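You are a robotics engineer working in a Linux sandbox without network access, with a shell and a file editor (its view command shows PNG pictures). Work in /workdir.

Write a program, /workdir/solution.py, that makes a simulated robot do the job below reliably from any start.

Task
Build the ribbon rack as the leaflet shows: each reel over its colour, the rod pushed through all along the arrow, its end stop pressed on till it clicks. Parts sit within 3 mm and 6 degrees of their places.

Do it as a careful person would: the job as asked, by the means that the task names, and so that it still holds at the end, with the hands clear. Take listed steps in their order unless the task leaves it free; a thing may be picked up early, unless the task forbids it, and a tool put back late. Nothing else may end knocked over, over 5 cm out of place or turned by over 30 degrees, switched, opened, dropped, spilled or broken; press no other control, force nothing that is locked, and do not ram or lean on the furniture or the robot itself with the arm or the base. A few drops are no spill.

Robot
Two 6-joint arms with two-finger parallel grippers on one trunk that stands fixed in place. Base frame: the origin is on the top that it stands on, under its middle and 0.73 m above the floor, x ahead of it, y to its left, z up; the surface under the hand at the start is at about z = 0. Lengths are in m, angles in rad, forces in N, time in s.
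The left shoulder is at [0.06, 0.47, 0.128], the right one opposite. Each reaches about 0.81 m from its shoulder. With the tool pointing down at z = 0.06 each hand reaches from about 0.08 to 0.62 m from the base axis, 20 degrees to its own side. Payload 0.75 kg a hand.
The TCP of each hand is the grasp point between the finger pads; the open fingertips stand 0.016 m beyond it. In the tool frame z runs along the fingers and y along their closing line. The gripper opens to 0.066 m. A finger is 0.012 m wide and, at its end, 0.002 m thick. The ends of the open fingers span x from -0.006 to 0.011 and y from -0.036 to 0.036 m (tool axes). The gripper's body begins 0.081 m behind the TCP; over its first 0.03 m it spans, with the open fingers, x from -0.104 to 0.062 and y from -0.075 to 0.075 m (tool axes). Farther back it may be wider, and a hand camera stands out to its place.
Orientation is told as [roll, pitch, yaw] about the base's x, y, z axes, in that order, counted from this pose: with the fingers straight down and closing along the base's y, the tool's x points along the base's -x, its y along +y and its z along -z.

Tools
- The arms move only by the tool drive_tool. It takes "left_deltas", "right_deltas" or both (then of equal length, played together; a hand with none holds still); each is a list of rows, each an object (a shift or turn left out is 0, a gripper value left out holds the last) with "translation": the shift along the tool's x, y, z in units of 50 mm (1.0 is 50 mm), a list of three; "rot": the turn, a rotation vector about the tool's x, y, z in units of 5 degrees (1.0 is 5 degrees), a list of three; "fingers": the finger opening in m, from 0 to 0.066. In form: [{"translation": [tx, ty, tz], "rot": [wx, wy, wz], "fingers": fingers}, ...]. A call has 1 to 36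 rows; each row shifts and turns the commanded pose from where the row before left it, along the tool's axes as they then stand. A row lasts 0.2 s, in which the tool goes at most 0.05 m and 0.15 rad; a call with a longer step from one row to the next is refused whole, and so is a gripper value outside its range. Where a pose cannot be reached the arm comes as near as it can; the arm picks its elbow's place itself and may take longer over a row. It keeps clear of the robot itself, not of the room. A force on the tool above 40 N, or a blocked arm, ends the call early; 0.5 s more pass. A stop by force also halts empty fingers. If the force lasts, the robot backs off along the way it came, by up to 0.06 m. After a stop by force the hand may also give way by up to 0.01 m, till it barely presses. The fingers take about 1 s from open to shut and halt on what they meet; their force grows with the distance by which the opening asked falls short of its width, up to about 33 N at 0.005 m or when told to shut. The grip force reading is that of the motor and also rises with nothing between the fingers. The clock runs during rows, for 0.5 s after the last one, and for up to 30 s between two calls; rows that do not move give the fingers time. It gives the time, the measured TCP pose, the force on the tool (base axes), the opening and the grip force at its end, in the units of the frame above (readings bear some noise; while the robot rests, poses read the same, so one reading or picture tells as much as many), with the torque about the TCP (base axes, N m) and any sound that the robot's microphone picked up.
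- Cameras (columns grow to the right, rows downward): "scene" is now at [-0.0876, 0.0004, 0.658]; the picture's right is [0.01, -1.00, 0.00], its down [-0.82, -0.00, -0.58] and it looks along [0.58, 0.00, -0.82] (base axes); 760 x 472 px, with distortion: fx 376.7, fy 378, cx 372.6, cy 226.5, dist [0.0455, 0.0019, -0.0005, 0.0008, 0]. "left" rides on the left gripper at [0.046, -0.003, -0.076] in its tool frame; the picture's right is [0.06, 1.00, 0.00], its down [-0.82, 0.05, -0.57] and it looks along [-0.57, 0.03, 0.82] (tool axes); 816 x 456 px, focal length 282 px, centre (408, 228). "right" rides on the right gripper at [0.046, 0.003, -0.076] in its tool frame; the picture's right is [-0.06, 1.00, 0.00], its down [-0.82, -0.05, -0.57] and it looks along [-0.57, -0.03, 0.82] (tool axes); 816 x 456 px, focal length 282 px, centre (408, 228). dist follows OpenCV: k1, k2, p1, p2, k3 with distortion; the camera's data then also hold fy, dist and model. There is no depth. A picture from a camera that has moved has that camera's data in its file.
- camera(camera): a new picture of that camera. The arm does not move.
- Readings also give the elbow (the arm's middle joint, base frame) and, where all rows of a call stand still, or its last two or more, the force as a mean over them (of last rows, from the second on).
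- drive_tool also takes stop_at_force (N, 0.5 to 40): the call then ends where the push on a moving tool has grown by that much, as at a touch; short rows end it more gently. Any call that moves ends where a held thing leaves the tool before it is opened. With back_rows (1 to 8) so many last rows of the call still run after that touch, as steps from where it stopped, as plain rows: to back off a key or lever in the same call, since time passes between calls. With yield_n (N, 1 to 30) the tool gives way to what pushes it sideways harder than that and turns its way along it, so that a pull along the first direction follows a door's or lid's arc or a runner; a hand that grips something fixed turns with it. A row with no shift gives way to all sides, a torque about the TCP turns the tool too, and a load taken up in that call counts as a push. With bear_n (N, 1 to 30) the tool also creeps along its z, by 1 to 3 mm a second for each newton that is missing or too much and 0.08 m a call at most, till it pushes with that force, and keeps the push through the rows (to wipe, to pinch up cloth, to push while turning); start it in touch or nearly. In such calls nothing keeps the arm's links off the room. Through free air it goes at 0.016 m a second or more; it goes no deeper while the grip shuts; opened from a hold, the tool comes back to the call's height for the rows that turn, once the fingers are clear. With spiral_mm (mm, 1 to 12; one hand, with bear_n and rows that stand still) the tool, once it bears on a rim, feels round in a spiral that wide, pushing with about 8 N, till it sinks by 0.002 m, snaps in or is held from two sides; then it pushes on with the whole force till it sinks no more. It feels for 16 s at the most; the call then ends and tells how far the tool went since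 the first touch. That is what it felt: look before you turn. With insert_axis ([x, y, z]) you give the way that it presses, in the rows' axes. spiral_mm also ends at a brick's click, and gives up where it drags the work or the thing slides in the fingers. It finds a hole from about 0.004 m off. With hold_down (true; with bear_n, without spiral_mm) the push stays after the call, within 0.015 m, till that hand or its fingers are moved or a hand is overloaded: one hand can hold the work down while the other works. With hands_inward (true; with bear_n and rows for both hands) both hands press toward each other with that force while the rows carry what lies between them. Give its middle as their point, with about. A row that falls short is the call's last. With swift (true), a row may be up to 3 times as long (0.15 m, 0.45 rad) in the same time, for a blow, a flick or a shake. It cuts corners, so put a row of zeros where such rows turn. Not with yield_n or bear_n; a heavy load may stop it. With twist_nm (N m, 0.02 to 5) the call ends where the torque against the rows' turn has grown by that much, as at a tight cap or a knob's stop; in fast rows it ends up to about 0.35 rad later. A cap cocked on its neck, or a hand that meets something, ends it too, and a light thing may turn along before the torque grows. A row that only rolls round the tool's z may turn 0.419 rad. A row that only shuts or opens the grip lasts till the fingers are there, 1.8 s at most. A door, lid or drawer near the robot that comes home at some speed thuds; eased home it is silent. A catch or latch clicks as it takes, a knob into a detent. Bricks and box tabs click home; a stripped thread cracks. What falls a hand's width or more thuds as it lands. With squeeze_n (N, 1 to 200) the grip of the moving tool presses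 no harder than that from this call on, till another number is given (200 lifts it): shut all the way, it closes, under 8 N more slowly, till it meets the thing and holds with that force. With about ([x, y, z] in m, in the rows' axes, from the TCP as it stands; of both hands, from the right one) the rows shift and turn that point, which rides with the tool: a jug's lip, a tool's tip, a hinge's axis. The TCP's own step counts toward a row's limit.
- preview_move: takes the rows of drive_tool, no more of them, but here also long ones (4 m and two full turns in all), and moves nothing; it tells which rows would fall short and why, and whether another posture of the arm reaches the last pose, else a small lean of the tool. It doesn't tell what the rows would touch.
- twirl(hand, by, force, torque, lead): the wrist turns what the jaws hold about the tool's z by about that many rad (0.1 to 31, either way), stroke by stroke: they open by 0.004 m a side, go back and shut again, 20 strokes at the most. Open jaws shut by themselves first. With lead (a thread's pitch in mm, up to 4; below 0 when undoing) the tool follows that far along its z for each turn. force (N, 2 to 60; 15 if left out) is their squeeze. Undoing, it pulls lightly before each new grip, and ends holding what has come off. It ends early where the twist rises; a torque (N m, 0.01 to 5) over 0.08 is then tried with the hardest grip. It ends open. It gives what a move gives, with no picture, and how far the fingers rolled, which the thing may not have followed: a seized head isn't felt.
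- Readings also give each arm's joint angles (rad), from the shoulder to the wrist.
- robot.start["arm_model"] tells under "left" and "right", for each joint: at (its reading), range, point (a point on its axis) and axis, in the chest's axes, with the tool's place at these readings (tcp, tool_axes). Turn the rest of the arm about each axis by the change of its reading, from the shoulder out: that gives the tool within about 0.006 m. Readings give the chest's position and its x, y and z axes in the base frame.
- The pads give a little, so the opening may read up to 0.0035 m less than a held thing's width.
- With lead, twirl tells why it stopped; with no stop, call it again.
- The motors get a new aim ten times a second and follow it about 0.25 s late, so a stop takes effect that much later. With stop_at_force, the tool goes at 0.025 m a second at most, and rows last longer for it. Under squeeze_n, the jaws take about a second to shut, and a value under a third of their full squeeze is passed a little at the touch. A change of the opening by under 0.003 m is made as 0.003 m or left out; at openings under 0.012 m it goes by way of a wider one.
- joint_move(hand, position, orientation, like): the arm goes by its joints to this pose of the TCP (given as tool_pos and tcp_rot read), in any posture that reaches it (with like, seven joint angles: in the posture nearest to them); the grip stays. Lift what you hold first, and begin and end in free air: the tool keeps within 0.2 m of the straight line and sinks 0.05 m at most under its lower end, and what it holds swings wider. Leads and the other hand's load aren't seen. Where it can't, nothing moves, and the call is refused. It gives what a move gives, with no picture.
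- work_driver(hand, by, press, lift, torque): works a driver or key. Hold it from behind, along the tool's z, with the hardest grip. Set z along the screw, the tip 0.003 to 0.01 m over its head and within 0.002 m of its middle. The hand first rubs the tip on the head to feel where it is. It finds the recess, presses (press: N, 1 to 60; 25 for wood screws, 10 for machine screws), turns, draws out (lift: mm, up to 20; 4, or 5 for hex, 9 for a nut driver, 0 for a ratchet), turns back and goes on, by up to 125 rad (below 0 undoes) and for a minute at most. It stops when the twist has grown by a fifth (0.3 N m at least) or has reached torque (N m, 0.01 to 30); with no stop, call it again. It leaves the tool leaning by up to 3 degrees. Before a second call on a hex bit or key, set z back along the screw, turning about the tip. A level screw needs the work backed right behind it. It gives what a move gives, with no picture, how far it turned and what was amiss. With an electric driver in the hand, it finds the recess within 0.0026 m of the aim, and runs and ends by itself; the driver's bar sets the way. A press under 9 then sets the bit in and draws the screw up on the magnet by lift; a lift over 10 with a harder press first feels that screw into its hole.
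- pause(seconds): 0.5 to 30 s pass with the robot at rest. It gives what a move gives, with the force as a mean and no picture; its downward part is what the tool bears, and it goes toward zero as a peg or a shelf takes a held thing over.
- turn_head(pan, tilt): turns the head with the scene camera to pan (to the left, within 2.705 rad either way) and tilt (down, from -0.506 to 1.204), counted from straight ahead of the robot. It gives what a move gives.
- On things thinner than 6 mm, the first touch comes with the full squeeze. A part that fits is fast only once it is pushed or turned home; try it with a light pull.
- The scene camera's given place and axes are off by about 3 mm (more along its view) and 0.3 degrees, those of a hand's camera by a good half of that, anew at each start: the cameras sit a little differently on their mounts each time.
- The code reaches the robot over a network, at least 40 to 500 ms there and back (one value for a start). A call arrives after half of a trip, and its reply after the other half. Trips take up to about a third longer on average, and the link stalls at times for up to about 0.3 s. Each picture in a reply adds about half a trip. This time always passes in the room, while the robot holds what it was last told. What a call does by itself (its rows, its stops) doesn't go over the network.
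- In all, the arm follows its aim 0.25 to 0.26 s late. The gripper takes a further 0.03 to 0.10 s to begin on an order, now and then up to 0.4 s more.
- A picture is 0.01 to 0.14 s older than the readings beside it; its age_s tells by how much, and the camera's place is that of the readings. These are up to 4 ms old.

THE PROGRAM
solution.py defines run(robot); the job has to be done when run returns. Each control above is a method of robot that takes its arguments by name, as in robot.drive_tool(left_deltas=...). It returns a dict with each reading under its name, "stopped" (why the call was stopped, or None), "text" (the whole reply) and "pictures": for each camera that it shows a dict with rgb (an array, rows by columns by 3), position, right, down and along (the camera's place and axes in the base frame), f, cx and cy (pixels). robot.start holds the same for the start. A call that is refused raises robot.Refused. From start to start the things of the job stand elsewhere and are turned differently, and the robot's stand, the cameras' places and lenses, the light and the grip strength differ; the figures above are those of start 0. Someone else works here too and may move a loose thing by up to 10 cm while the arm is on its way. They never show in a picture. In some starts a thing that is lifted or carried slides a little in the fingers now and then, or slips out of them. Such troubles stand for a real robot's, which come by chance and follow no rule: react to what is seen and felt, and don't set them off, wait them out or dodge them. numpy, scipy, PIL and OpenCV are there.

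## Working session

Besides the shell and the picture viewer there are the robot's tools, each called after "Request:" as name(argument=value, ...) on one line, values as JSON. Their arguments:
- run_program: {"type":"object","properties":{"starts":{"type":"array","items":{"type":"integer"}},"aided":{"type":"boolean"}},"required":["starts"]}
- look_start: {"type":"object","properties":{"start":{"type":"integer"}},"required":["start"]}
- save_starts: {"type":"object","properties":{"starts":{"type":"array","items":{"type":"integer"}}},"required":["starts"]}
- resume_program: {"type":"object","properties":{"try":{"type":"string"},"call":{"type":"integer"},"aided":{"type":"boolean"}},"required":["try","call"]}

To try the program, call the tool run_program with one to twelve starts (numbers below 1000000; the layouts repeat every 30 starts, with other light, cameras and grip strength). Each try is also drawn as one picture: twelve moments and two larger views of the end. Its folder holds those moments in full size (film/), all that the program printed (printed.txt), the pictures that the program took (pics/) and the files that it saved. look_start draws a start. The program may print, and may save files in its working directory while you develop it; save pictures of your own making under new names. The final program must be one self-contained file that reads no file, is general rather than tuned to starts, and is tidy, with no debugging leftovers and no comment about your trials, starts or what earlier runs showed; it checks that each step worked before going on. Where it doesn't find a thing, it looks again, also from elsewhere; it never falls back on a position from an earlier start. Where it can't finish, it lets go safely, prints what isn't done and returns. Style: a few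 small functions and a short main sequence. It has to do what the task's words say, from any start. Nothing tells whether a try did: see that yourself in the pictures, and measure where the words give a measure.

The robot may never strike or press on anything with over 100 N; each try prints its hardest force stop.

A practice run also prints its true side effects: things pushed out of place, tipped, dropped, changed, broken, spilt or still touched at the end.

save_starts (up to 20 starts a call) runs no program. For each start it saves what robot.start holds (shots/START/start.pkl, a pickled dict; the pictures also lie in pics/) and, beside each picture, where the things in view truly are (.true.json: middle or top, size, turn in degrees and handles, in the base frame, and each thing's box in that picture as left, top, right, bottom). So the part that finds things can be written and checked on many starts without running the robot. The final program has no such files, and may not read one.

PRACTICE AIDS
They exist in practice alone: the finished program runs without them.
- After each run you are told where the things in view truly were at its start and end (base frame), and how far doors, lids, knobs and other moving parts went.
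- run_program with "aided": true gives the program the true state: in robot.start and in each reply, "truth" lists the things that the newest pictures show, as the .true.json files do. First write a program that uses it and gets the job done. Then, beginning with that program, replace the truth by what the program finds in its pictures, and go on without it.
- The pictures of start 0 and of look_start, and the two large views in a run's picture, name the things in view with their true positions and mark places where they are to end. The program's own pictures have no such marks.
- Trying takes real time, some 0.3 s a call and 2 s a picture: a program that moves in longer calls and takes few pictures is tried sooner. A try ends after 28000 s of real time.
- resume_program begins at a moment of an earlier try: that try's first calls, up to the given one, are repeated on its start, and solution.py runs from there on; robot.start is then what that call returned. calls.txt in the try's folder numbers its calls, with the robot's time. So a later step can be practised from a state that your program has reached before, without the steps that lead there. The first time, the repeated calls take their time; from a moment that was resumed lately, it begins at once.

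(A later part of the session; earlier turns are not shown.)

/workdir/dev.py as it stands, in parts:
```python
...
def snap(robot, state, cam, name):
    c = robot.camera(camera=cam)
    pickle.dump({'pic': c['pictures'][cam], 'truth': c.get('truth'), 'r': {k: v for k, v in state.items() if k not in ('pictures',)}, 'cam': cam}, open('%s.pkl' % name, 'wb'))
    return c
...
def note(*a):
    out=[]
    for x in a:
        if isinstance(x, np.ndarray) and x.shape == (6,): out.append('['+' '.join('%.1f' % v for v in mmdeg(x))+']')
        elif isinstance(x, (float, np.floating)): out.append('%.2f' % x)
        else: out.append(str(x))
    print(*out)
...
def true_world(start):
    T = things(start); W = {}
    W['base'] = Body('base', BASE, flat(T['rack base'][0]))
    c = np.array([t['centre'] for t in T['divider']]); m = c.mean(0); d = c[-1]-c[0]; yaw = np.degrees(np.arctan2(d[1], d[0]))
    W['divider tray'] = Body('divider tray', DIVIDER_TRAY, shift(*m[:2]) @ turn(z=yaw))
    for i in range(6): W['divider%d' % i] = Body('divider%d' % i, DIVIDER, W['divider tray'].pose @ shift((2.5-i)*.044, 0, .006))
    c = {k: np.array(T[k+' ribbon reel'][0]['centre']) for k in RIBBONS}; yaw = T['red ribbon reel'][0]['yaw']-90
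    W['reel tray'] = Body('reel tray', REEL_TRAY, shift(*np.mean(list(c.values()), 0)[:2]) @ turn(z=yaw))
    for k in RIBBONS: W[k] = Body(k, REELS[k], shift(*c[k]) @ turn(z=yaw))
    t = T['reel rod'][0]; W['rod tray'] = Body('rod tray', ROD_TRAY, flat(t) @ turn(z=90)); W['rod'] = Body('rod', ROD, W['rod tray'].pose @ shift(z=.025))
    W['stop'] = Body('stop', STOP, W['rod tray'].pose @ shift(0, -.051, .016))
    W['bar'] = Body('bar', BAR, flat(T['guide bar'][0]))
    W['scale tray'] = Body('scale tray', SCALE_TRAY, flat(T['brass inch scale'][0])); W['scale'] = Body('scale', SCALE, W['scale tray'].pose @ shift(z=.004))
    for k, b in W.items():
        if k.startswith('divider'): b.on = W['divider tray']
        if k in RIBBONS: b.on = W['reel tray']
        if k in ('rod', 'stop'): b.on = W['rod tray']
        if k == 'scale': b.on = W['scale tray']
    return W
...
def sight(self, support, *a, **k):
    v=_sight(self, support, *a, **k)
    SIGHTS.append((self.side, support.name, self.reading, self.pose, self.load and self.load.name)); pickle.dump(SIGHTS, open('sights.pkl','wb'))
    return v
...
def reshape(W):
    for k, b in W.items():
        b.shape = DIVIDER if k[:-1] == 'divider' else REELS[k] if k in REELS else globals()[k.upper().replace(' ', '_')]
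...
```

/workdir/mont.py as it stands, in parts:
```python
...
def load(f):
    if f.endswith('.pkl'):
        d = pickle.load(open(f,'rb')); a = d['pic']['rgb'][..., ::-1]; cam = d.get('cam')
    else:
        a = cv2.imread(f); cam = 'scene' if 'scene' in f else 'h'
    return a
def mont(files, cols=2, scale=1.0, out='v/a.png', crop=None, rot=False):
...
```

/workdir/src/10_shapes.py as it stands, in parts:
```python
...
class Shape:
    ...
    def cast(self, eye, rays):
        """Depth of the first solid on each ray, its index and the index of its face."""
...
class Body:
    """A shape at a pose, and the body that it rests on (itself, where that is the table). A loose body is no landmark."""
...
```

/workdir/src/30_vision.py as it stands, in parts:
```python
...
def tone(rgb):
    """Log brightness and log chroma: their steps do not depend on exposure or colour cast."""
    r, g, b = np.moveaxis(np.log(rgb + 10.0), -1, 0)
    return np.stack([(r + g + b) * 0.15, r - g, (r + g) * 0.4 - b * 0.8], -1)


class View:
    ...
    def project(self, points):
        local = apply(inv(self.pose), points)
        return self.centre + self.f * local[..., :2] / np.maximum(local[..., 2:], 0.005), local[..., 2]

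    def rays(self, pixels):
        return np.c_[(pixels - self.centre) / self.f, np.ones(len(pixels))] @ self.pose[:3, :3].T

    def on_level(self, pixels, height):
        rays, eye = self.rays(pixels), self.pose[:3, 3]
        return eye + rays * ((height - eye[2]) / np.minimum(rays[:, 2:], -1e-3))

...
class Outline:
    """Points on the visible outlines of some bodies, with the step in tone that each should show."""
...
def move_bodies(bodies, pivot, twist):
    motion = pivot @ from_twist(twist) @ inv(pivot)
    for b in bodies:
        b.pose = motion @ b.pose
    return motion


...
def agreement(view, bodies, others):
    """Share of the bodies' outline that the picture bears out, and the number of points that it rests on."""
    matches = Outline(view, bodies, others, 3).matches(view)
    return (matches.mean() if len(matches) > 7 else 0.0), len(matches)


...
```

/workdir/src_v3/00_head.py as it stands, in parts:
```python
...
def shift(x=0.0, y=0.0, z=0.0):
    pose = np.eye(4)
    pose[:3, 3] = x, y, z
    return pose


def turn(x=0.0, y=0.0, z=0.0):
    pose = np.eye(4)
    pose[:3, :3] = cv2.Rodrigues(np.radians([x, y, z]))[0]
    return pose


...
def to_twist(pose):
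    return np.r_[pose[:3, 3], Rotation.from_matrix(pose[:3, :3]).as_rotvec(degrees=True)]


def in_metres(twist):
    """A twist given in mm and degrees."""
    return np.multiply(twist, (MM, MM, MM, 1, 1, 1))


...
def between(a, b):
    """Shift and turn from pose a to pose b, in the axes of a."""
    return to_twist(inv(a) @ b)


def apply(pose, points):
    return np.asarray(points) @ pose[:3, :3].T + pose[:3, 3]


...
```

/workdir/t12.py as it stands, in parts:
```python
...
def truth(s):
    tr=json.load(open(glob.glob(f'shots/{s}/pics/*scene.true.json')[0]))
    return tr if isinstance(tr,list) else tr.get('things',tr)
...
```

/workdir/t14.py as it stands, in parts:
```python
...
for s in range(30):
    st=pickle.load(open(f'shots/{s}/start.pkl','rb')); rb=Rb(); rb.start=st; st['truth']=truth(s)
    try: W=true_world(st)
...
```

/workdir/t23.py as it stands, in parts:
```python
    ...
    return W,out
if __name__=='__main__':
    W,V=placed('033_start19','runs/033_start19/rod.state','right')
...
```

Request:
run_program(starts=[30,31,32,33,34,35,36,37,38,39], aided=true)

```text
start 30: the program ran to its end; ended at 3 s after 3 calls; force stops 0; side effects: none; picture: runs/041_start30/film.png
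truly, at the start (base frame, m): rack base middle [0.359, 0.001, 0.021], turned -104.0 degrees; divider middle [0.182, 0.39, 0.037], turned -90.0 degrees; divider middle [0.182, 0.346, 0.037], turned -90.0 degrees; divider middle [0.181, 0.302, 0.037], turned -90.0 degrees; divider middle [0.181, 0.258, 0.037], turned -90.0 degrees; divider middle [0.181, 0.214, 0.037], turned -90.0 degrees; divider middle [0.181, 0.17, 0.037], turned -90.0 degrees; red ribbon reel middle [0.353, 0.271, 0.034], turned 15.0 degrees; yellow ribbon reel middle [0.311, 0.431, 0.034], turned 15.0 degrees; green ribbon reel middle [0.367, 0.218, 0.034], turned 15.0 degrees; blue ribbon reel middle [0.339, 0.325, 0.034], turned 15.0 degrees; purple ribbon reel middle [0.325, 0.378, 0.034], turned 15.0 degrees; reel rod middle [0.197, -0.338, 0.025], turned 15.0 degrees; guide bar middle [0.445, -0.364, 0.005], turned 76.0 degrees; brass inch scale middle [0.208, 0.037, 0.019], turned -114.0 degrees; black end stop middle [0.246, -0.323, 0.016], turned -165.0 degrees
truly, at the end (base frame, m): rack base middle [0.359, 0.001, 0.021], turned -104.0 degrees; divider middle [0.182, 0.39, 0.037], turned -90.0 degrees; divider middle [0.182, 0.346, 0.037], turned -90.0 degrees; divider middle [0.181, 0.302, 0.037], turned -90.0 degrees; divider middle [0.181, 0.258, 0.037], turned -90.0 degrees; divider middle [0.181, 0.214, 0.037], turned -90.0 degrees; divider middle [0.181, 0.17, 0.037], turned -90.0 degrees; red ribbon reel middle [0.353, 0.271, 0.034], turned 15.0 degrees; yellow ribbon reel middle [0.311, 0.431, 0.034], turned 15.0 degrees; green ribbon reel middle [0.367, 0.218, 0.034], turned 15.0 degrees; blue ribbon reel middle [0.339, 0.325, 0.034], turned 15.0 degrees; purple ribbon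 reel middle [0.325, 0.378, 0.034], turned 15.0 degrees; reel rod middle [0.197, -0.338, 0.025], turned 15.0 degrees; guide bar middle [0.445, -0.364, 0.005], turned 76.0 degrees; brass inch scale middle [0.208, 0.037, 0.019], turned -114.0 degrees; black end stop middle [0.246, -0.323, 0.016], turned -165.0 degrees

start 31: the program ran to its end; ended at 4 s after 3 calls; force stops 0; side effects: none; picture: runs/041_start31/film.png
truly, at the start (base frame, m): rack base middle [0.373, -0.045, 0.021], turned -83.0 degrees; divider middle [0.205, 0.323, 0.037], turned -107.0 degrees; divider middle [0.192, 0.281, 0.037], turned -107.0 degrees; divider middle [0.179, 0.238, 0.037], turned -107.0 degrees; divider middle [0.166, 0.196, 0.037], turned -107.0 degrees; divider middle [0.153, 0.154, 0.037], turned -107.0 degrees; divider middle [0.14, 0.112, 0.037], turned -107.0 degrees; red ribbon reel middle [0.398, 0.217, 0.034], turned 4.0 degrees; yellow ribbon reel middle [0.388, 0.381, 0.034], turned 4.0 degrees; green ribbon reel middle [0.401, 0.162, 0.034], turned 4.0 degrees; blue ribbon reel middle [0.394, 0.272, 0.034], turned 4.0 degrees; purple ribbon reel middle [0.391, 0.326, 0.034], turned 4.0 degrees; reel rod middle [0.241, -0.403, 0.025], turned 15.0 degrees; guide bar middle [0.444, -0.345, 0.005], turned 75.0 degrees; brass inch scale middle [0.223, -0.062, 0.019], turned -71.0 degrees; black end stop middle [0.29, -0.389, 0.016], turned -165.0 degrees
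truly, at the end (base frame, m): rack base middle [0.373, -0.045, 0.021], turned -83.0 degrees; divider middle [0.205, 0.323, 0.037], turned -107.0 degrees; divider middle [0.192, 0.281, 0.037], turned -107.0 degrees; divider middle [0.179, 0.238, 0.037], turned -107.0 degrees; divider middle [0.166, 0.196, 0.037], turned -107.0 degrees; divider middle [0.153, 0.154, 0.037], turned -107.0 degrees; divider middle [0.14, 0.112, 0.037], turned -107.0 degrees; red ribbon reel middle [0.398, 0.217, 0.034], turned 4.0 degrees; yellow ribbon reel middle [0.388, 0.381, 0.034], turned 4.0 degrees; green ribbon reel middle [0.401, 0.162, 0.034], turned 4.0 degrees; blue ribbon reel middle [0.394, 0.272, 0.034], turned 4.0 degrees; purple ribbon reel middle [0.391, 0.326, 0.034], turned 4.0 degrees; reel rod middle [0.241, -0.403, 0.025], turned 15.0 degrees; guide bar middle [0.444, -0.345, 0.005], turned 75.0 degrees; brass inch scale middle [0.223, -0.062, 0.019], turned -71.0 degrees; black end stop middle [0.29, -0.389, 0.016], turned -165.0 degrees

start 32: the program ran to its end; ended at 3 s after 3 calls; force stops 0; side effects: none; picture: runs/041_start32/film.png
truly, at the start (base frame, m): rack base middle [0.318, -0.002, 0.021], turned -86.0 degrees; divider middle [0.248, 0.402, 0.037], turned -90.0 degrees; divider middle [0.248, 0.358, 0.037], turned -90.0 degrees; divider middle [0.248, 0.314, 0.037], turned -90.0 degrees; divider middle [0.248, 0.27, 0.037], turned -90.0 degrees; divider middle [0.249, 0.226, 0.037], turned -90.0 degrees; divider middle [0.249, 0.182, 0.037], turned -90.0 degrees; red ribbon reel middle [0.359, 0.289, 0.034], turned -9.0 degrees; yellow ribbon reel middle [0.385, 0.452, 0.034], turned -9.0 degrees; green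 ribbon reel middle [0.35, 0.235, 0.034], turned -9.0 degrees; blue ribbon reel middle [0.367, 0.343, 0.034], turned -9.0 degrees; purple ribbon reel middle [0.376, 0.398, 0.034], turned -9.0 degrees; reel rod middle [0.239, -0.293, 0.025], turned 0.0 degrees; guide bar middle [0.476, -0.357, 0.005], turned 110.0 degrees; brass inch scale middle [0.179, -0.012, 0.019], turned -87.0 degrees; black end stop middle [0.29, -0.291, 0.016], turned -180.0 degrees
truly, at the end (base frame, m): rack base middle [0.318, -0.002, 0.021], turned -86.0 degrees; divider middle [0.248, 0.402, 0.037], turned -90.0 degrees; divider middle [0.248, 0.358, 0.037], turned -90.0 degrees; divider middle [0.248, 0.314, 0.037], turned -90.0 degrees; divider middle [0.248, 0.27, 0.037], turned -90.0 degrees; divider middle [0.249, 0.226, 0.037], turned -90.0 degrees; divider middle [0.249, 0.182, 0.037], turned -90.0 degrees; red ribbon reel middle [0.359, 0.289, 0.034], turned -9.0 degrees; yellow ribbon reel middle [0.385, 0.452, 0.034], turned -9.0 degrees; green ribbon reel middle [0.35, 0.235, 0.034], turned -9.0 degrees; blue ribbon reel middle [0.367, 0.343, 0.034], turned -9.0 degrees; purple ribbon reel middle [0.376, 0.398, 0.034], turned -9.0 degrees; reel rod middle [0.239, -0.293, 0.025], turned 0.0 degrees; guide bar middle [0.476, -0.357, 0.005], turned 110.0 degrees; brass inch scale middle [0.179, -0.012, 0.019], turned -87.0 degrees; black end stop middle [0.29, -0.291, 0.016], turned -180.0 degrees

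start 33: the program ran to its end; ended at 3 s after 3 calls; force stops 0; side effects: none; picture: runs/041_start33/film.png
truly, at the start (base frame, m): rack base middle [0.393, -0.06, 0.021], turned -118.0 degrees; divider middle [0.324, 0.368, 0.037], turned -98.0 degrees; divider middle [0.318, 0.324, 0.037], turned -98.0 degrees; divider middle [0.312, 0.281, 0.037], turned -98.0 degrees; divider middle [0.306, 0.237, 0.037], turned -98.0 degrees; divider middle [0.301, 0.193, 0.037], turned -98.0 degrees; divider middle [0.295, 0.15, 0.037], turned -98.0 degrees; red ribbon reel middle [0.423, 0.198, 0.034], turned -4.0 degrees; yellow ribbon reel middle [0.435, 0.363, 0.034], turned -4.0 degrees; green ribbon reel middle [0.419, 0.143, 0.034], turned -4.0 degrees; blue ribbon reel middle [0.427, 0.253, 0.034], turned -4.0 degrees; purple ribbon reel middle [0.431, 0.308, 0.034], turned -4.0 degrees; reel rod middle [0.259, -0.37, 0.025], turned -13.0 degrees; guide bar middle [0.522, -0.415, 0.005], turned -33.0 degrees; brass inch scale middle [0.199, -0.016, 0.019], turned -83.0 degrees; black end stop middle [0.309, -0.381, 0.016], turned 167.0 degrees
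truly, at the end (base frame, m): rack base middle [0.393, -0.06, 0.021], turned -118.0 degrees; divider middle [0.324, 0.368, 0.037], turned -98.0 degrees; divider middle [0.318, 0.324, 0.037], turned -98.0 degrees; divider middle [0.312, 0.281, 0.037], turned -98.0 degrees; divider middle [0.306, 0.237, 0.037], turned -98.0 degrees; divider middle [0.301, 0.193, 0.037], turned -98.0 degrees; divider middle [0.295, 0.15, 0.037], turned -98.0 degrees; red ribbon reel middle [0.423, 0.198, 0.034], turned -4.0 degrees; yellow ribbon reel middle [0.435, 0.363, 0.034], turned -4.0 degrees; green ribbon reel middle [0.419, 0.143, 0.034], turned -4.0 degrees; blue ribbon reel middle [0.427, 0.253, 0.034], turned -4.0 degrees; purple ribbon reel middle [0.431, 0.308, 0.034], turned -4.0 degrees; reel rod middle [0.259, -0.37, 0.025], turned -13.0 degrees; guide bar middle [0.522, -0.415, 0.005], turned -33.0 degrees; brass inch scale middle [0.199, -0.016, 0.019], turned -83.0 degrees; black end stop middle [0.309, -0.381, 0.016], turned 167.0 degrees

start 34: the program ran to its end; ended at 4 s after 3 calls; force stops 0; side effects: none; picture: runs/041_start34/film.png
truly, at the start (base frame, m): rack base middle [0.398, -0.056, 0.021], turned -74.0 degrees; divider middle [0.241, 0.324, 0.037], turned -113.0 degrees; divider middle [0.224, 0.284, 0.037], turned -113.0 degrees; divider middle [0.206, 0.244, 0.037], turned -113.0 degrees; divider middle [0.189, 0.203, 0.037], turned -113.0 degrees; divider middle [0.171, 0.163, 0.037], turned -113.0 degrees; divider middle [0.154, 0.123, 0.037], turned -113.0 degrees; red ribbon reel middle [0.438, 0.229, 0.034], turned 1.0 degrees; yellow ribbon reel middle [0.435, 0.394, 0.034], turned 1.0 degrees; green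 ribbon reel middle [0.438, 0.174, 0.034], turned 1.0 degrees; blue ribbon reel middle [0.437, 0.284, 0.034], turned 1.0 degrees; purple ribbon reel middle [0.436, 0.339, 0.034], turned 1.0 degrees; reel rod middle [0.231, -0.362, 0.025], turned -15.0 degrees; guide bar middle [0.506, -0.412, 0.005], turned -98.0 degrees; brass inch scale middle [0.223, -0.114, 0.019], turned -66.0 degrees; black end stop middle [0.281, -0.373, 0.016], turned 165.0 degrees
truly, at the end (base frame, m): rack base middle [0.398, -0.056, 0.021], turned -74.0 degrees; divider middle [0.241, 0.324, 0.037], turned -113.0 degrees; divider middle [0.224, 0.284, 0.037], turned -113.0 degrees; divider middle [0.206, 0.244, 0.037], turned -113.0 degrees; divider middle [0.189, 0.203, 0.037], turned -113.0 degrees; divider middle [0.171, 0.163, 0.037], turned -113.0 degrees; divider middle [0.154, 0.123, 0.037], turned -113.0 degrees; red ribbon reel middle [0.438, 0.229, 0.034], turned 1.0 degrees; yellow ribbon reel middle [0.435, 0.394, 0.034], turned 1.0 degrees; green ribbon reel middle [0.438, 0.174, 0.034], turned 1.0 degrees; blue ribbon reel middle [0.437, 0.284, 0.034], turned 1.0 degrees; purple ribbon reel middle [0.436, 0.339, 0.034], turned 1.0 degrees; reel rod middle [0.231, -0.362, 0.025], turned -15.0 degrees; guide bar middle [0.506, -0.412, 0.005], turned -98.0 degrees; brass inch scale middle [0.223, -0.114, 0.019], turned -66.0 degrees; black end stop middle [0.281, -0.373, 0.016], turned 165.0 degrees

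start 35: the program ran to its end; ended at 3 s after 3 calls; force stops 0; side effects: none; picture: runs/041_start35/film.png
truly, at the start (base frame, m): rack base middle [0.393, -0.003, 0.021], turned -114.0 degrees; divider middle [0.263, 0.4, 0.037], turned -114.0 degrees; divider middle [0.245, 0.36, 0.037], turned -114.0 degrees; divider middle [0.227, 0.32, 0.037], turned -114.0 degrees; divider middle [0.209, 0.28, 0.037], turned -114.0 degrees; divider middle [0.191, 0.24, 0.037], turned -114.0 degrees; divider middle [0.173, 0.199, 0.037], turned -114.0 degrees; red ribbon reel middle [0.383, 0.286, 0.034], turned -18.0 degrees; yellow ribbon reel middle [0.434, 0.443, 0.034], turned -18.0 degrees; green ribbon reel middle [0.366, 0.234, 0.034], turned -18.0 degrees; blue ribbon reel middle [0.4, 0.339, 0.034], turned -18.0 degrees; purple ribbon reel middle [0.417, 0.391, 0.034], turned -18.0 degrees; reel rod middle [0.174, -0.29, 0.025], turned 5.0 degrees; guide bar middle [0.408, -0.372, 0.005], turned -95.0 degrees; brass inch scale middle [0.208, -0.028, 0.019], turned -86.0 degrees; black end stop middle [0.225, -0.285, 0.016], turned -175.0 degrees
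truly, at the end (base frame, m): rack base middle [0.393, -0.003, 0.021], turned -114.0 degrees; divider middle [0.263, 0.4, 0.037], turned -114.0 degrees; divider middle [0.245, 0.36, 0.037], turned -114.0 degrees; divider middle [0.227, 0.32, 0.037], turned -114.0 degrees; divider middle [0.209, 0.28, 0.037], turned -114.0 degrees; divider middle [0.191, 0.24, 0.037], turned -114.0 degrees; divider middle [0.173, 0.199, 0.037], turned -114.0 degrees; red ribbon reel middle [0.383, 0.286, 0.034], turned -18.0 degrees; yellow ribbon reel middle [0.434, 0.443, 0.034], turned -18.0 degrees; green ribbon reel middle [0.366, 0.234, 0.034], turned -18.0 degrees; blue ribbon reel middle [0.4, 0.339, 0.034], turned -18.0 degrees; purple ribbon reel middle [0.417, 0.391, 0.034], turned -18.0 degrees; reel rod middle [0.174, -0.29, 0.025], turned 5.0 degrees; guide bar middle [0.408, -0.372, 0.005], turned -95.0 degrees; brass inch scale middle [0.208, -0.028, 0.019], turned -86.0 degrees; black end stop middle [0.225, -0.285, 0.016], turned -175.0 degrees

start 36: the program ran to its end; ended at 4 s after 3 calls; force stops 0; side effects: none; picture: runs/041_start36/film.png
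truly, at the start (base frame, m): rack base middle [0.344, -0.059, 0.021], turned -96.0 degrees; divider middle [0.211, 0.341, 0.037], turned -120.0 degrees; divider middle [0.189, 0.302, 0.037], turned -120.0 degrees; divider middle [0.168, 0.264, 0.037], turned -120.0 degrees; divider middle [0.146, 0.226, 0.037], turned -120.0 degrees; divider middle [0.124, 0.188, 0.037], turned -120.0 degrees; divider middle [0.102, 0.15, 0.037], turned -120.0 degrees; red ribbon reel middle [0.342, 0.229, 0.034], turned -4.0 degrees; yellow ribbon reel middle [0.353, 0.394, 0.034], turned -4.0 degrees; green ribbon reel middle [0.338, 0.175, 0.034], turned -4.0 degrees; blue ribbon reel middle [0.346, 0.284, 0.034], turned -4.0 degrees; purple ribbon reel middle [0.349, 0.339, 0.034], turned -4.0 degrees; reel rod middle [0.216, -0.407, 0.025], turned 2.0 degrees; guide bar middle [0.522, -0.377, 0.005], turned -160.0 degrees; brass inch scale middle [0.199, -0.089, 0.019], turned -114.0 degrees; black end stop middle [0.267, -0.403, 0.016], turned -178.0 degrees
truly, at the end (base frame, m): rack base middle [0.344, -0.059, 0.021], turned -96.0 degrees; divider middle [0.211, 0.341, 0.037], turned -120.0 degrees; divider middle [0.189, 0.302, 0.037], turned -120.0 degrees; divider middle [0.168, 0.264, 0.037], turned -120.0 degrees; divider middle [0.146, 0.226, 0.037], turned -120.0 degrees; divider middle [0.124, 0.188, 0.037], turned -120.0 degrees; divider middle [0.102, 0.15, 0.037], turned -120.0 degrees; red ribbon reel middle [0.342, 0.229, 0.034], turned -4.0 degrees; yellow ribbon reel middle [0.353, 0.394, 0.034], turned -4.0 degrees; green ribbon reel middle [0.338, 0.175, 0.034], turned -4.0 degrees; blue ribbon reel middle [0.346, 0.284, 0.034], turned -4.0 degrees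; purple ribbon reel middle [0.349, 0.339, 0.034], turned -4.0 degrees; reel rod middle [0.216, -0.407, 0.025], turned 2.0 degrees; guide bar middle [0.522, -0.377, 0.005], turned -160.0 degrees; brass inch scale middle [0.199, -0.089, 0.019], turned -114.0 degrees; black end stop middle [0.267, -0.403, 0.016], turned -178.0 degrees

start 37: the program ran to its end; ended at 5 s after 3 calls; force stops 0; side effects: none; picture: runs/041_start37/film.png
truly, at the start (base frame, m): rack base middle [0.394, -0.045, 0.021], turned -79.0 degrees; divider middle [0.21, 0.313, 0.037], turned -81.0 degrees; divider middle [0.217, 0.27, 0.037], turned -81.0 degrees; divider middle [0.224, 0.226, 0.037], turned -81.0 degrees; divider middle [0.231, 0.183, 0.037], turned -81.0 degrees; divider middle [0.237, 0.139, 0.037], turned -81.0 degrees; divider middle [0.244, 0.096, 0.037], turned -81.0 degrees; red ribbon reel middle [0.397, 0.236, 0.034], turned -15.0 degrees; yellow ribbon reel middle [0.439, 0.395, 0.034], turned -15.0 degrees; green ribbon reel middle [0.382, 0.183, 0.034], turned -15.0 degrees; blue ribbon reel middle [0.411, 0.289, 0.034], turned -15.0 degrees; purple ribbon reel middle [0.425, 0.342, 0.034], turned -15.0 degrees; reel rod middle [0.211, -0.332, 0.025], turned -7.0 degrees; guide bar middle [0.439, -0.282, 0.005], turned -9.0 degrees; brass inch scale middle [0.2, -0.081, 0.019], turned -126.0 degrees; black end stop middle [0.262, -0.337, 0.016], turned 173.0 degrees
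truly, at the end (base frame, m): rack base middle [0.394, -0.045, 0.021], turned -79.0 degrees; divider middle [0.21, 0.313, 0.037], turned -81.0 degrees; divider middle [0.217, 0.27, 0.037], turned -81.0 degrees; divider middle [0.224, 0.226, 0.037], turned -81.0 degrees; divider middle [0.231, 0.183, 0.037], turned -81.0 degrees; divider middle [0.237, 0.139, 0.037], turned -81.0 degrees; divider middle [0.244, 0.096, 0.037], turned -81.0 degrees; red ribbon reel middle [0.397, 0.236, 0.034], turned -15.0 degrees; yellow ribbon reel middle [0.439, 0.395, 0.034], turned -15.0 degrees; green ribbon reel middle [0.382, 0.183, 0.034], turned -15.0 degrees; blue ribbon reel middle [0.411, 0.289, 0.034], turned -15.0 degrees; purple ribbon reel middle [0.425, 0.342, 0.034], turned -15.0 degrees; reel rod middle [0.211, -0.332, 0.025], turned -7.0 degrees; guide bar middle [0.439, -0.282, 0.005], turned -9.0 degrees; brass inch scale middle [0.2, -0.081, 0.019], turned -126.0 degrees; black end stop middle [0.262, -0.337, 0.016], turned 173.0 degrees

start 38: the program ran to its end; ended at 3 s after 3 calls; force stops 0; side effects: none; picture: runs/041_start38/film.png
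truly, at the start (base frame, m): rack base middle [0.371, -0.037, 0.021], turned -84.0 degrees; divider middle [0.221, 0.38, 0.037], turned -86.0 degrees; divider middle [0.224, 0.336, 0.037], turned -86.0 degrees; divider middle [0.227, 0.292, 0.037], turned -86.0 degrees; divider middle [0.23, 0.248, 0.037], turned -86.0 degrees; divider middle [0.233, 0.204, 0.037], turned -86.0 degrees; divider middle [0.236, 0.16, 0.037], turned -86.0 degrees; red ribbon reel middle [0.384, 0.251, 0.034], turned -3.0 degrees; yellow ribbon reel middle [0.393, 0.416, 0.034], turned -3.0 degrees; green ribbon reel middle [0.381, 0.196, 0.034], turned -3.0 degrees; blue ribbon reel middle [0.387, 0.306, 0.034], turned -3.0 degrees; purple ribbon reel middle [0.39, 0.361, 0.034], turned -3.0 degrees; reel rod middle [0.159, -0.249, 0.025], turned 6.0 degrees; guide bar middle [0.326, -0.376, 0.005], turned -81.0 degrees; brass inch scale middle [0.228, 0.013, 0.019], turned -120.0 degrees; black end stop middle [0.209, -0.242, 0.016], turned -174.0 degrees
truly, at the end (base frame, m): rack base middle [0.371, -0.037, 0.021], turned -84.0 degrees; divider middle [0.221, 0.38, 0.037], turned -86.0 degrees; divider middle [0.224, 0.336, 0.037], turned -86.0 degrees; divider middle [0.227, 0.292, 0.037], turned -86.0 degrees; divider middle [0.23, 0.248, 0.037], turned -86.0 degrees; divider middle [0.233, 0.204, 0.037], turned -86.0 degrees; divider middle [0.236, 0.16, 0.037], turned -86.0 degrees; red ribbon reel middle [0.384, 0.251, 0.034], turned -3.0 degrees; yellow ribbon reel middle [0.393, 0.416, 0.034], turned -3.0 degrees; green ribbon reel middle [0.381, 0.196, 0.034], turned -3.0 degrees; blue ribbon reel middle [0.387, 0.306, 0.034], turned -3.0 degrees; purple ribbon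 reel middle [0.39, 0.361, 0.034], turned -3.0 degrees; reel rod middle [0.159, -0.249, 0.025], turned 6.0 degrees; guide bar middle [0.326, -0.376, 0.005], turned -81.0 degrees; brass inch scale middle [0.228, 0.013, 0.019], turned -120.0 degrees; black end stop middle [0.209, -0.242, 0.016], turned -174.0 degrees

start 39: the program ran to its end; ended at 4 s after 3 calls; force stops 0; side effects: none; picture: runs/041_start39/film.png
truly, at the start (base frame, m): rack base middle [0.389, -0.055, 0.021], turned -102.0 degrees; divider middle [0.277, 0.397, 0.037], turned -91.0 degrees; divider middle [0.276, 0.353, 0.037], turned -91.0 degrees; divider middle [0.276, 0.309, 0.037], turned -91.0 degrees; divider middle [0.275, 0.265, 0.037], turned -91.0 degrees; divider middle [0.274, 0.221, 0.037], turned -91.0 degrees; divider middle [0.273, 0.177, 0.037], turned -91.0 degrees; red ribbon reel middle [0.431, 0.228, 0.034], turned -8.0 degrees; yellow ribbon reel middle [0.455, 0.391, 0.034], turned -8.0 degrees; green ribbon reel middle [0.424, 0.174, 0.034], turned -8.0 degrees; blue ribbon reel middle [0.439, 0.282, 0.034], turned -8.0 degrees; purple ribbon reel middle [0.447, 0.337, 0.034], turned -8.0 degrees; reel rod middle [0.207, -0.383, 0.025], turned 0.0 degrees; guide bar middle [0.483, -0.43, 0.005], turned -98.0 degrees; brass inch scale middle [0.24, -0.108, 0.019], turned -75.0 degrees; black end stop middle [0.258, -0.381, 0.016], turned -180.0 degrees
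truly, at the end (base frame, m): rack base middle [0.389, -0.055, 0.021], turned -102.0 degrees; divider middle [0.277, 0.397, 0.037], turned -91.0 degrees; divider middle [0.276, 0.353, 0.037], turned -91.0 degrees; divider middle [0.276, 0.309, 0.037], turned -91.0 degrees; divider middle [0.275, 0.265, 0.037], turned -91.0 degrees; divider middle [0.274, 0.221, 0.037], turned -91.0 degrees; divider middle [0.273, 0.177, 0.037], turned -91.0 degrees; red ribbon reel middle [0.431, 0.228, 0.034], turned -8.0 degrees; yellow ribbon reel middle [0.455, 0.391, 0.034], turned -8.0 degrees; green ribbon reel middle [0.424, 0.174, 0.034], turned -8.0 degrees; blue ribbon reel middle [0.439, 0.282, 0.034], turned -8.0 degrees; purple ribbon reel middle [0.447, 0.337, 0.034], turned -8.0 degrees; reel rod middle [0.207, -0.383, 0.025], turned 0.0 degrees; guide bar middle [0.483, -0.43, 0.005], turned -98.0 degrees; brass inch scale middle [0.24, -0.108, 0.019], turned -75.0 degrees; black end stop middle [0.258, -0.381, 0.016], turned -180.0 degrees
```

```bash
cd /workdir; python3 - <<'E'
import pickle, numpy as np
from mont import mont
ims=[pickle.load(open(f'runs/041_start{s}/scene.pkl','rb'))['pic']['rgb'][60:400,40:720,::-1].copy() for s in (31,33,34,36,37,38)]
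mont(ims,2,1.15)
E
```

```text
(no output)
```

View /workdir/v/a.png

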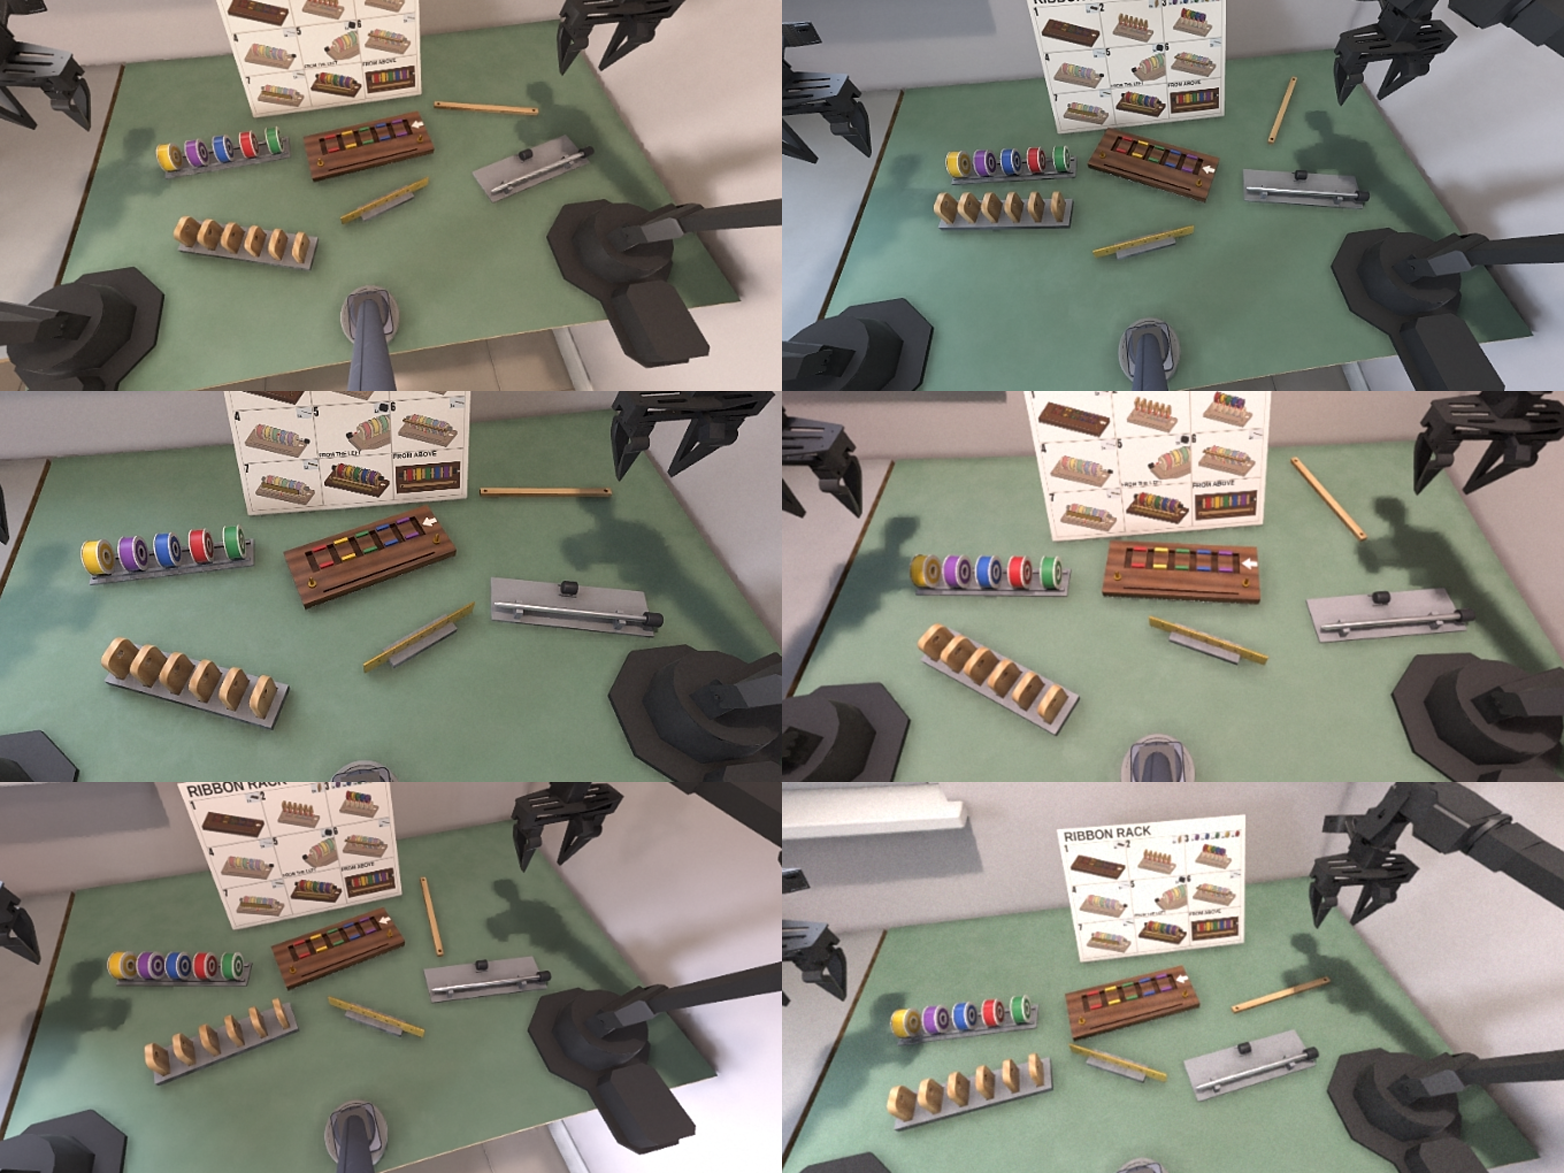

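```bash
cd /workdir; cat > src/35_find.py <<'E'


# ---------------------------------------------------------------- searching the table

TONE_SPREAD = np.float32([0.3, 0.2, 0.25])
TABLE_TOP = np.mgrid[0.04:0.72:0.007, -0.62:0.62:0.007].reshape(2, -1).T


def unlike(tones, wanted):
    """From 0 to 1, how much tones differ from the wanted ones."""
    square = np.square((tones - wanted) / TONE_SPREAD).sum(-1)
    return square / (1 + square)


class Overview(View):
    """A picture of the whole table, its colour cast taken out by the table's own colour."""

    def __init__(self, picture):
        super().__init__(picture)
        self.tones = np.float32(tone(self.rgb))
        middle = self.tones_at(np.c_[TABLE_TOP, np.zeros(len(TABLE_TOP))][norm(TABLE_TOP - (0.28, 0), axis=1) < 0.25][None])
        self.tones += np.float32(tone(np.array(TABLE)) - np.median(middle[0], axis=0))

    def tones_at(self, points):
        return cv2.remap(self.tones, np.float32(self.project(points)[0]), None, cv2.INTER_LINEAR)

    def probes(self, bodies, others, count):
        """Points on some bodies and close round them, and the tones that these should show."""
        random = np.random.default_rng(0)
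        pixels = random.choice(self.project(Outline(self, bodies, [], 2).points)[0], count) + random.normal(0, 3, (count, 2))
        depth, _, _, colour, shade = self.cast(bodies + others, pixels)
        points = np.where(np.isfinite(depth)[:, None], self.pose[:3, 3] + self.rays(pixels) * depth[:, None], self.on_level(pixels, 0))
        return points, np.float32(tone(colour) - np.outer(shade, (0.3, 0, 0)))

    def resemblance(self, bodies, others):
        """From 0 to 1, how well the picture bears out the colours and the edges of these bodies."""
        points, wanted = self.probes(bodies, others, 600)
        return (1 - np.nanmean(unlike(self.tones_at(points[None]), wanted)) + agreement(self, bodies, others)[0]) / 2

    def candidates(self, bodies, places, count):
        """The likeliest level poses for the first body, with the rest fixed to it. Each yaw counts from the line of sight."""
        home, found = bodies[0].pose, []
        height = home[2, 3]
        bearings = np.degrees(np.arctan2(*(places - self.pose[:2, 3]).T[::-1]))
        frames = np.array([shift(*place) @ turn(z=bearing) for place, bearing in zip(places, bearings)])
        ahead = shift(0.32, self.pose[1, 3])
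        for yaw in np.arange(0, 360, min(0.7 / max(b.shape.radius for b in bodies), 20)):
            level = turn(z=yaw) @ shift(*-home[:2, 3]) @ home
            points, wanted = self.probes([Body(b.name, b.shape, ahead @ level @ inv(home) @ b.pose) for b in bodies], [], 100)
            points = (points - ahead[:3, 3]) @ frames[:, :3, :3].swapaxes(1, 2) + frames[:, None, :3, 3]
            misfit = unlike(self.tones_at(points), wanted).mean(1)
            found += [(misfit[i], frames[i] @ level) for i in np.argsort(misfit)[:3]]
        poses = []
        for _, pose in sorted(found, key=lambda entry: entry[0]):
            if len(poses) < count and all(norm(between(pose, other) / in_metres([15] * 6)) > 1 for other in poses):
                poses.append(pose)
        return poses

    def find(self, bodies, others, near=None):
        """Moves the bodies, as one and level, to where the picture shows them best. Returns the resemblance there."""
        first, results = bodies[0], []
        places = TABLE_TOP if near is None else TABLE_TOP[norm(TABLE_TOP - first.pose[:2, 3], axis=1) < near]
        middles = np.c_[places, np.full(len(places), apply(first.pose, first.shape.corners)[:, 2].mean())]
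        places = places[unlike(self.tones_at(middles[None])[0], tone(np.array(TABLE))) > 0.3]
        for pose in self.candidates(bodies, places, 5):
            move_bodies(bodies, np.eye(4), to_twist(pose @ inv(first.pose)))
            fit(self, bodies, others, shift(*pose[:3, 3]), in_metres((5, 5, 0.01, 0.01, 0.01, 3)), wide=False)
            results.append((self.resemblance(bodies, others), first.pose))
        note('   find', first.name, len(places), [round(r[0], 2) for r in results])  # dev
        score, pose = max(results, key=lambda result: result[0])
        move_bodies(bodies, np.eye(4), to_twist(pose @ inv(first.pose)))
        return score
E
cat > t25.py <<'E'
from dev import *
import dev
def data(s):
    if s >= 30:
        d = pickle.load(open(f'runs/041_start{s}/scene.pkl','rb')); return d['pic'], d['truth']
    from t12 import truth
    return pickle.load(open(f'shots/{s}/start.pkl','rb'))['pictures']['scene'], truth(s)
if __name__ == '__main__':
  for s in map(int, sys.argv[1:]):
    pic, tr = data(s); W = true_world({'truth': tr}); v = Overview(pic); print('start', s)
    for name in ('base', 'divider tray', 'rod tray', 'scale tray', 'bar', *RIBBONS):
        t0 = time.time(); b = W[name]; true = b.pose
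        group = [b] + [o for o in W.values() if o.on is b and o is not b]
        move_bodies(group, np.eye(4), to_twist(shift(0.3, 0, true[2, 3]) @ inv(true)))
        sc = v.find(group, [])
        note(name, sc, between(true, b.pose), '%.1fs' % (time.time()-t0))
E
python3 t25.py 31 36 2>&1 | grep -v Warn
```

```text
start 31
   find base 6886 [np.float32(0.74), np.float32(0.48), np.float32(0.38), np.float32(0.51), np.float32(0.49)]
base 0.74 [1.5 -1.6 0.0 0.0 -0.0 0.5] 13.8s
   find divider tray 6474 [np.float32(0.72), np.float32(0.73), np.float32(0.59), np.float32(0.59), np.float32(0.35)]
divider tray 0.73 [2.2 -2.6 0.0 -0.0 -0.0 0.3] 8.1s
   find rod tray 6473 [np.float32(0.84), np.float32(0.6), np.float32(0.83), np.float32(0.54), np.float32(0.83)]
rod tray 0.84 [-2.9 1.8 0.0 0.0 -0.0 0.0] 8.1s
   find scale tray 6474 [np.float32(0.36), np.float32(0.39), np.float32(0.4), np.float32(0.36), np.float32(0.39)]
scale tray 0.40 [257.5 -62.1 -0.0 0.0 -0.0 28.4] 5.8s
   find bar 6555 [np.float32(0.61), np.float32(0.58), np.float32(0.53), np.float32(0.6), np.float32(0.58)]
bar 0.61 [12.1 -0.3 0.0 -0.0 0.0 0.4] 7.0s
   find purple 7103 [np.float32(0.29), np.float32(0.28), np.float32(0.26), np.float32(0.25), np.float32(0.26)]
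purple 0.29 [564.6 29.6 -0.0 0.0 -0.0 143.9] 2.4s
   find blue 7103 [np.float32(0.28), np.float32(0.28), np.float32(0.28), np.float32(0.29), np.float32(0.25)]
blue 0.29 [225.4 -230.3 0.0 0.0 0.0 -5.6] 2.3s
   find green 7103 [np.float32(0.61), np.float32(0.3), np.float32(0.3), np.float32(0.51), np.float32(0.59)]
green 0.61 [3.7 -8.8 0.0 -0.0 -0.0 -175.2] 2.2s
   find yellow 7103 [np.float32(0.34), np.float32(0.34), np.float32(0.34), np.float32(0.35), np.float32(0.24)]
yellow 0.35 [620.9 28.3 0.0 0.0 0.0 -35.9] 2.3s
   find red 7103 [np.float32(0.3), np.float32(0.33), np.float32(0.27), np.float32(0.24), np.float32(0.24)]
red 0.33 [456.5 29.8 0.0 0.0 -0.0 144.1] 2.3s
start 36
   find base 9016 [np.float32(0.72), np.float32(0.5), np.float32(0.47), np.float32(0.72), np.float32(0.3)]
base 0.72 [0.1 0.7 0.0 -0.0 -0.0 -0.4] 12.5s
   find divider tray 8544 [np.float32(0.74), np.float32(0.59), np.float32(0.71), np.float32(0.6), np.float32(0.6)]
divider tray 0.74 [-0.8 1.3 0.0 0.0 -0.0 179.9] 10.4s
   find rod tray 8559 [np.float32(0.43), np.float32(0.44), np.float32(0.44), np.float32(0.4), np.float32(0.37)]
rod tray 0.44 [826.2 -525.1 -0.0 0.0 0.0 -1.9] 11.2s
   find scale tray 8544 [np.float32(0.39), np.float32(0.38), np.float32(0.35), np.float32(0.35), np.float32(0.34)]
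scale tray 0.39 [209.4 132.9 0.0 -0.0 0.0 -113.2] 7.3s
   find bar 8680 [np.float32(0.73), np.float32(0.81), np.float32(0.28), np.float32(0.27), np.float32(0.28)]
bar 0.81 [-2.7 -0.7 0.0 -0.0 0.0 -179.6] 8.9s
   find purple 9213 [np.float32(0.28), np.float32(0.32), np.float32(0.26), np.float32(0.27), np.float32(0.26)]
purple 0.32 [637.3 -54.2 0.0 -0.0 0.0 114.0] 3.0s
   find blue 9213 [np.float32(0.29), np.float32(0.31), np.float32(0.27), np.float32(0.28), np.float32(0.27)]
blue 0.31 [582.2 -54.9 0.0 -0.0 0.0 114.0] 3.4s
   find green 9213 [np.float32(0.29), np.float32(0.37), np.float32(0.46), np.float32(0.34), np.float32(0.41)]
green 0.46 [-4.8 1.3 -0.0 -0.0 0.0 16.6] 3.1s
   find yellow 9213 [np.float32(0.27), np.float32(0.3), np.float32(0.26), np.float32(0.25), np.float32(0.26)]
yellow 0.30 [692.4 -54.2 0.0 -0.0 0.0 114.0] 2.8s
   find red 9213 [np.float32(0.27), np.float32(0.3), np.float32(0.25), np.float32(0.25), np.float32(0.26)]
red 0.30 [527.0 -54.8 0.0 -0.0 0.0 114.0] 3.2s
```

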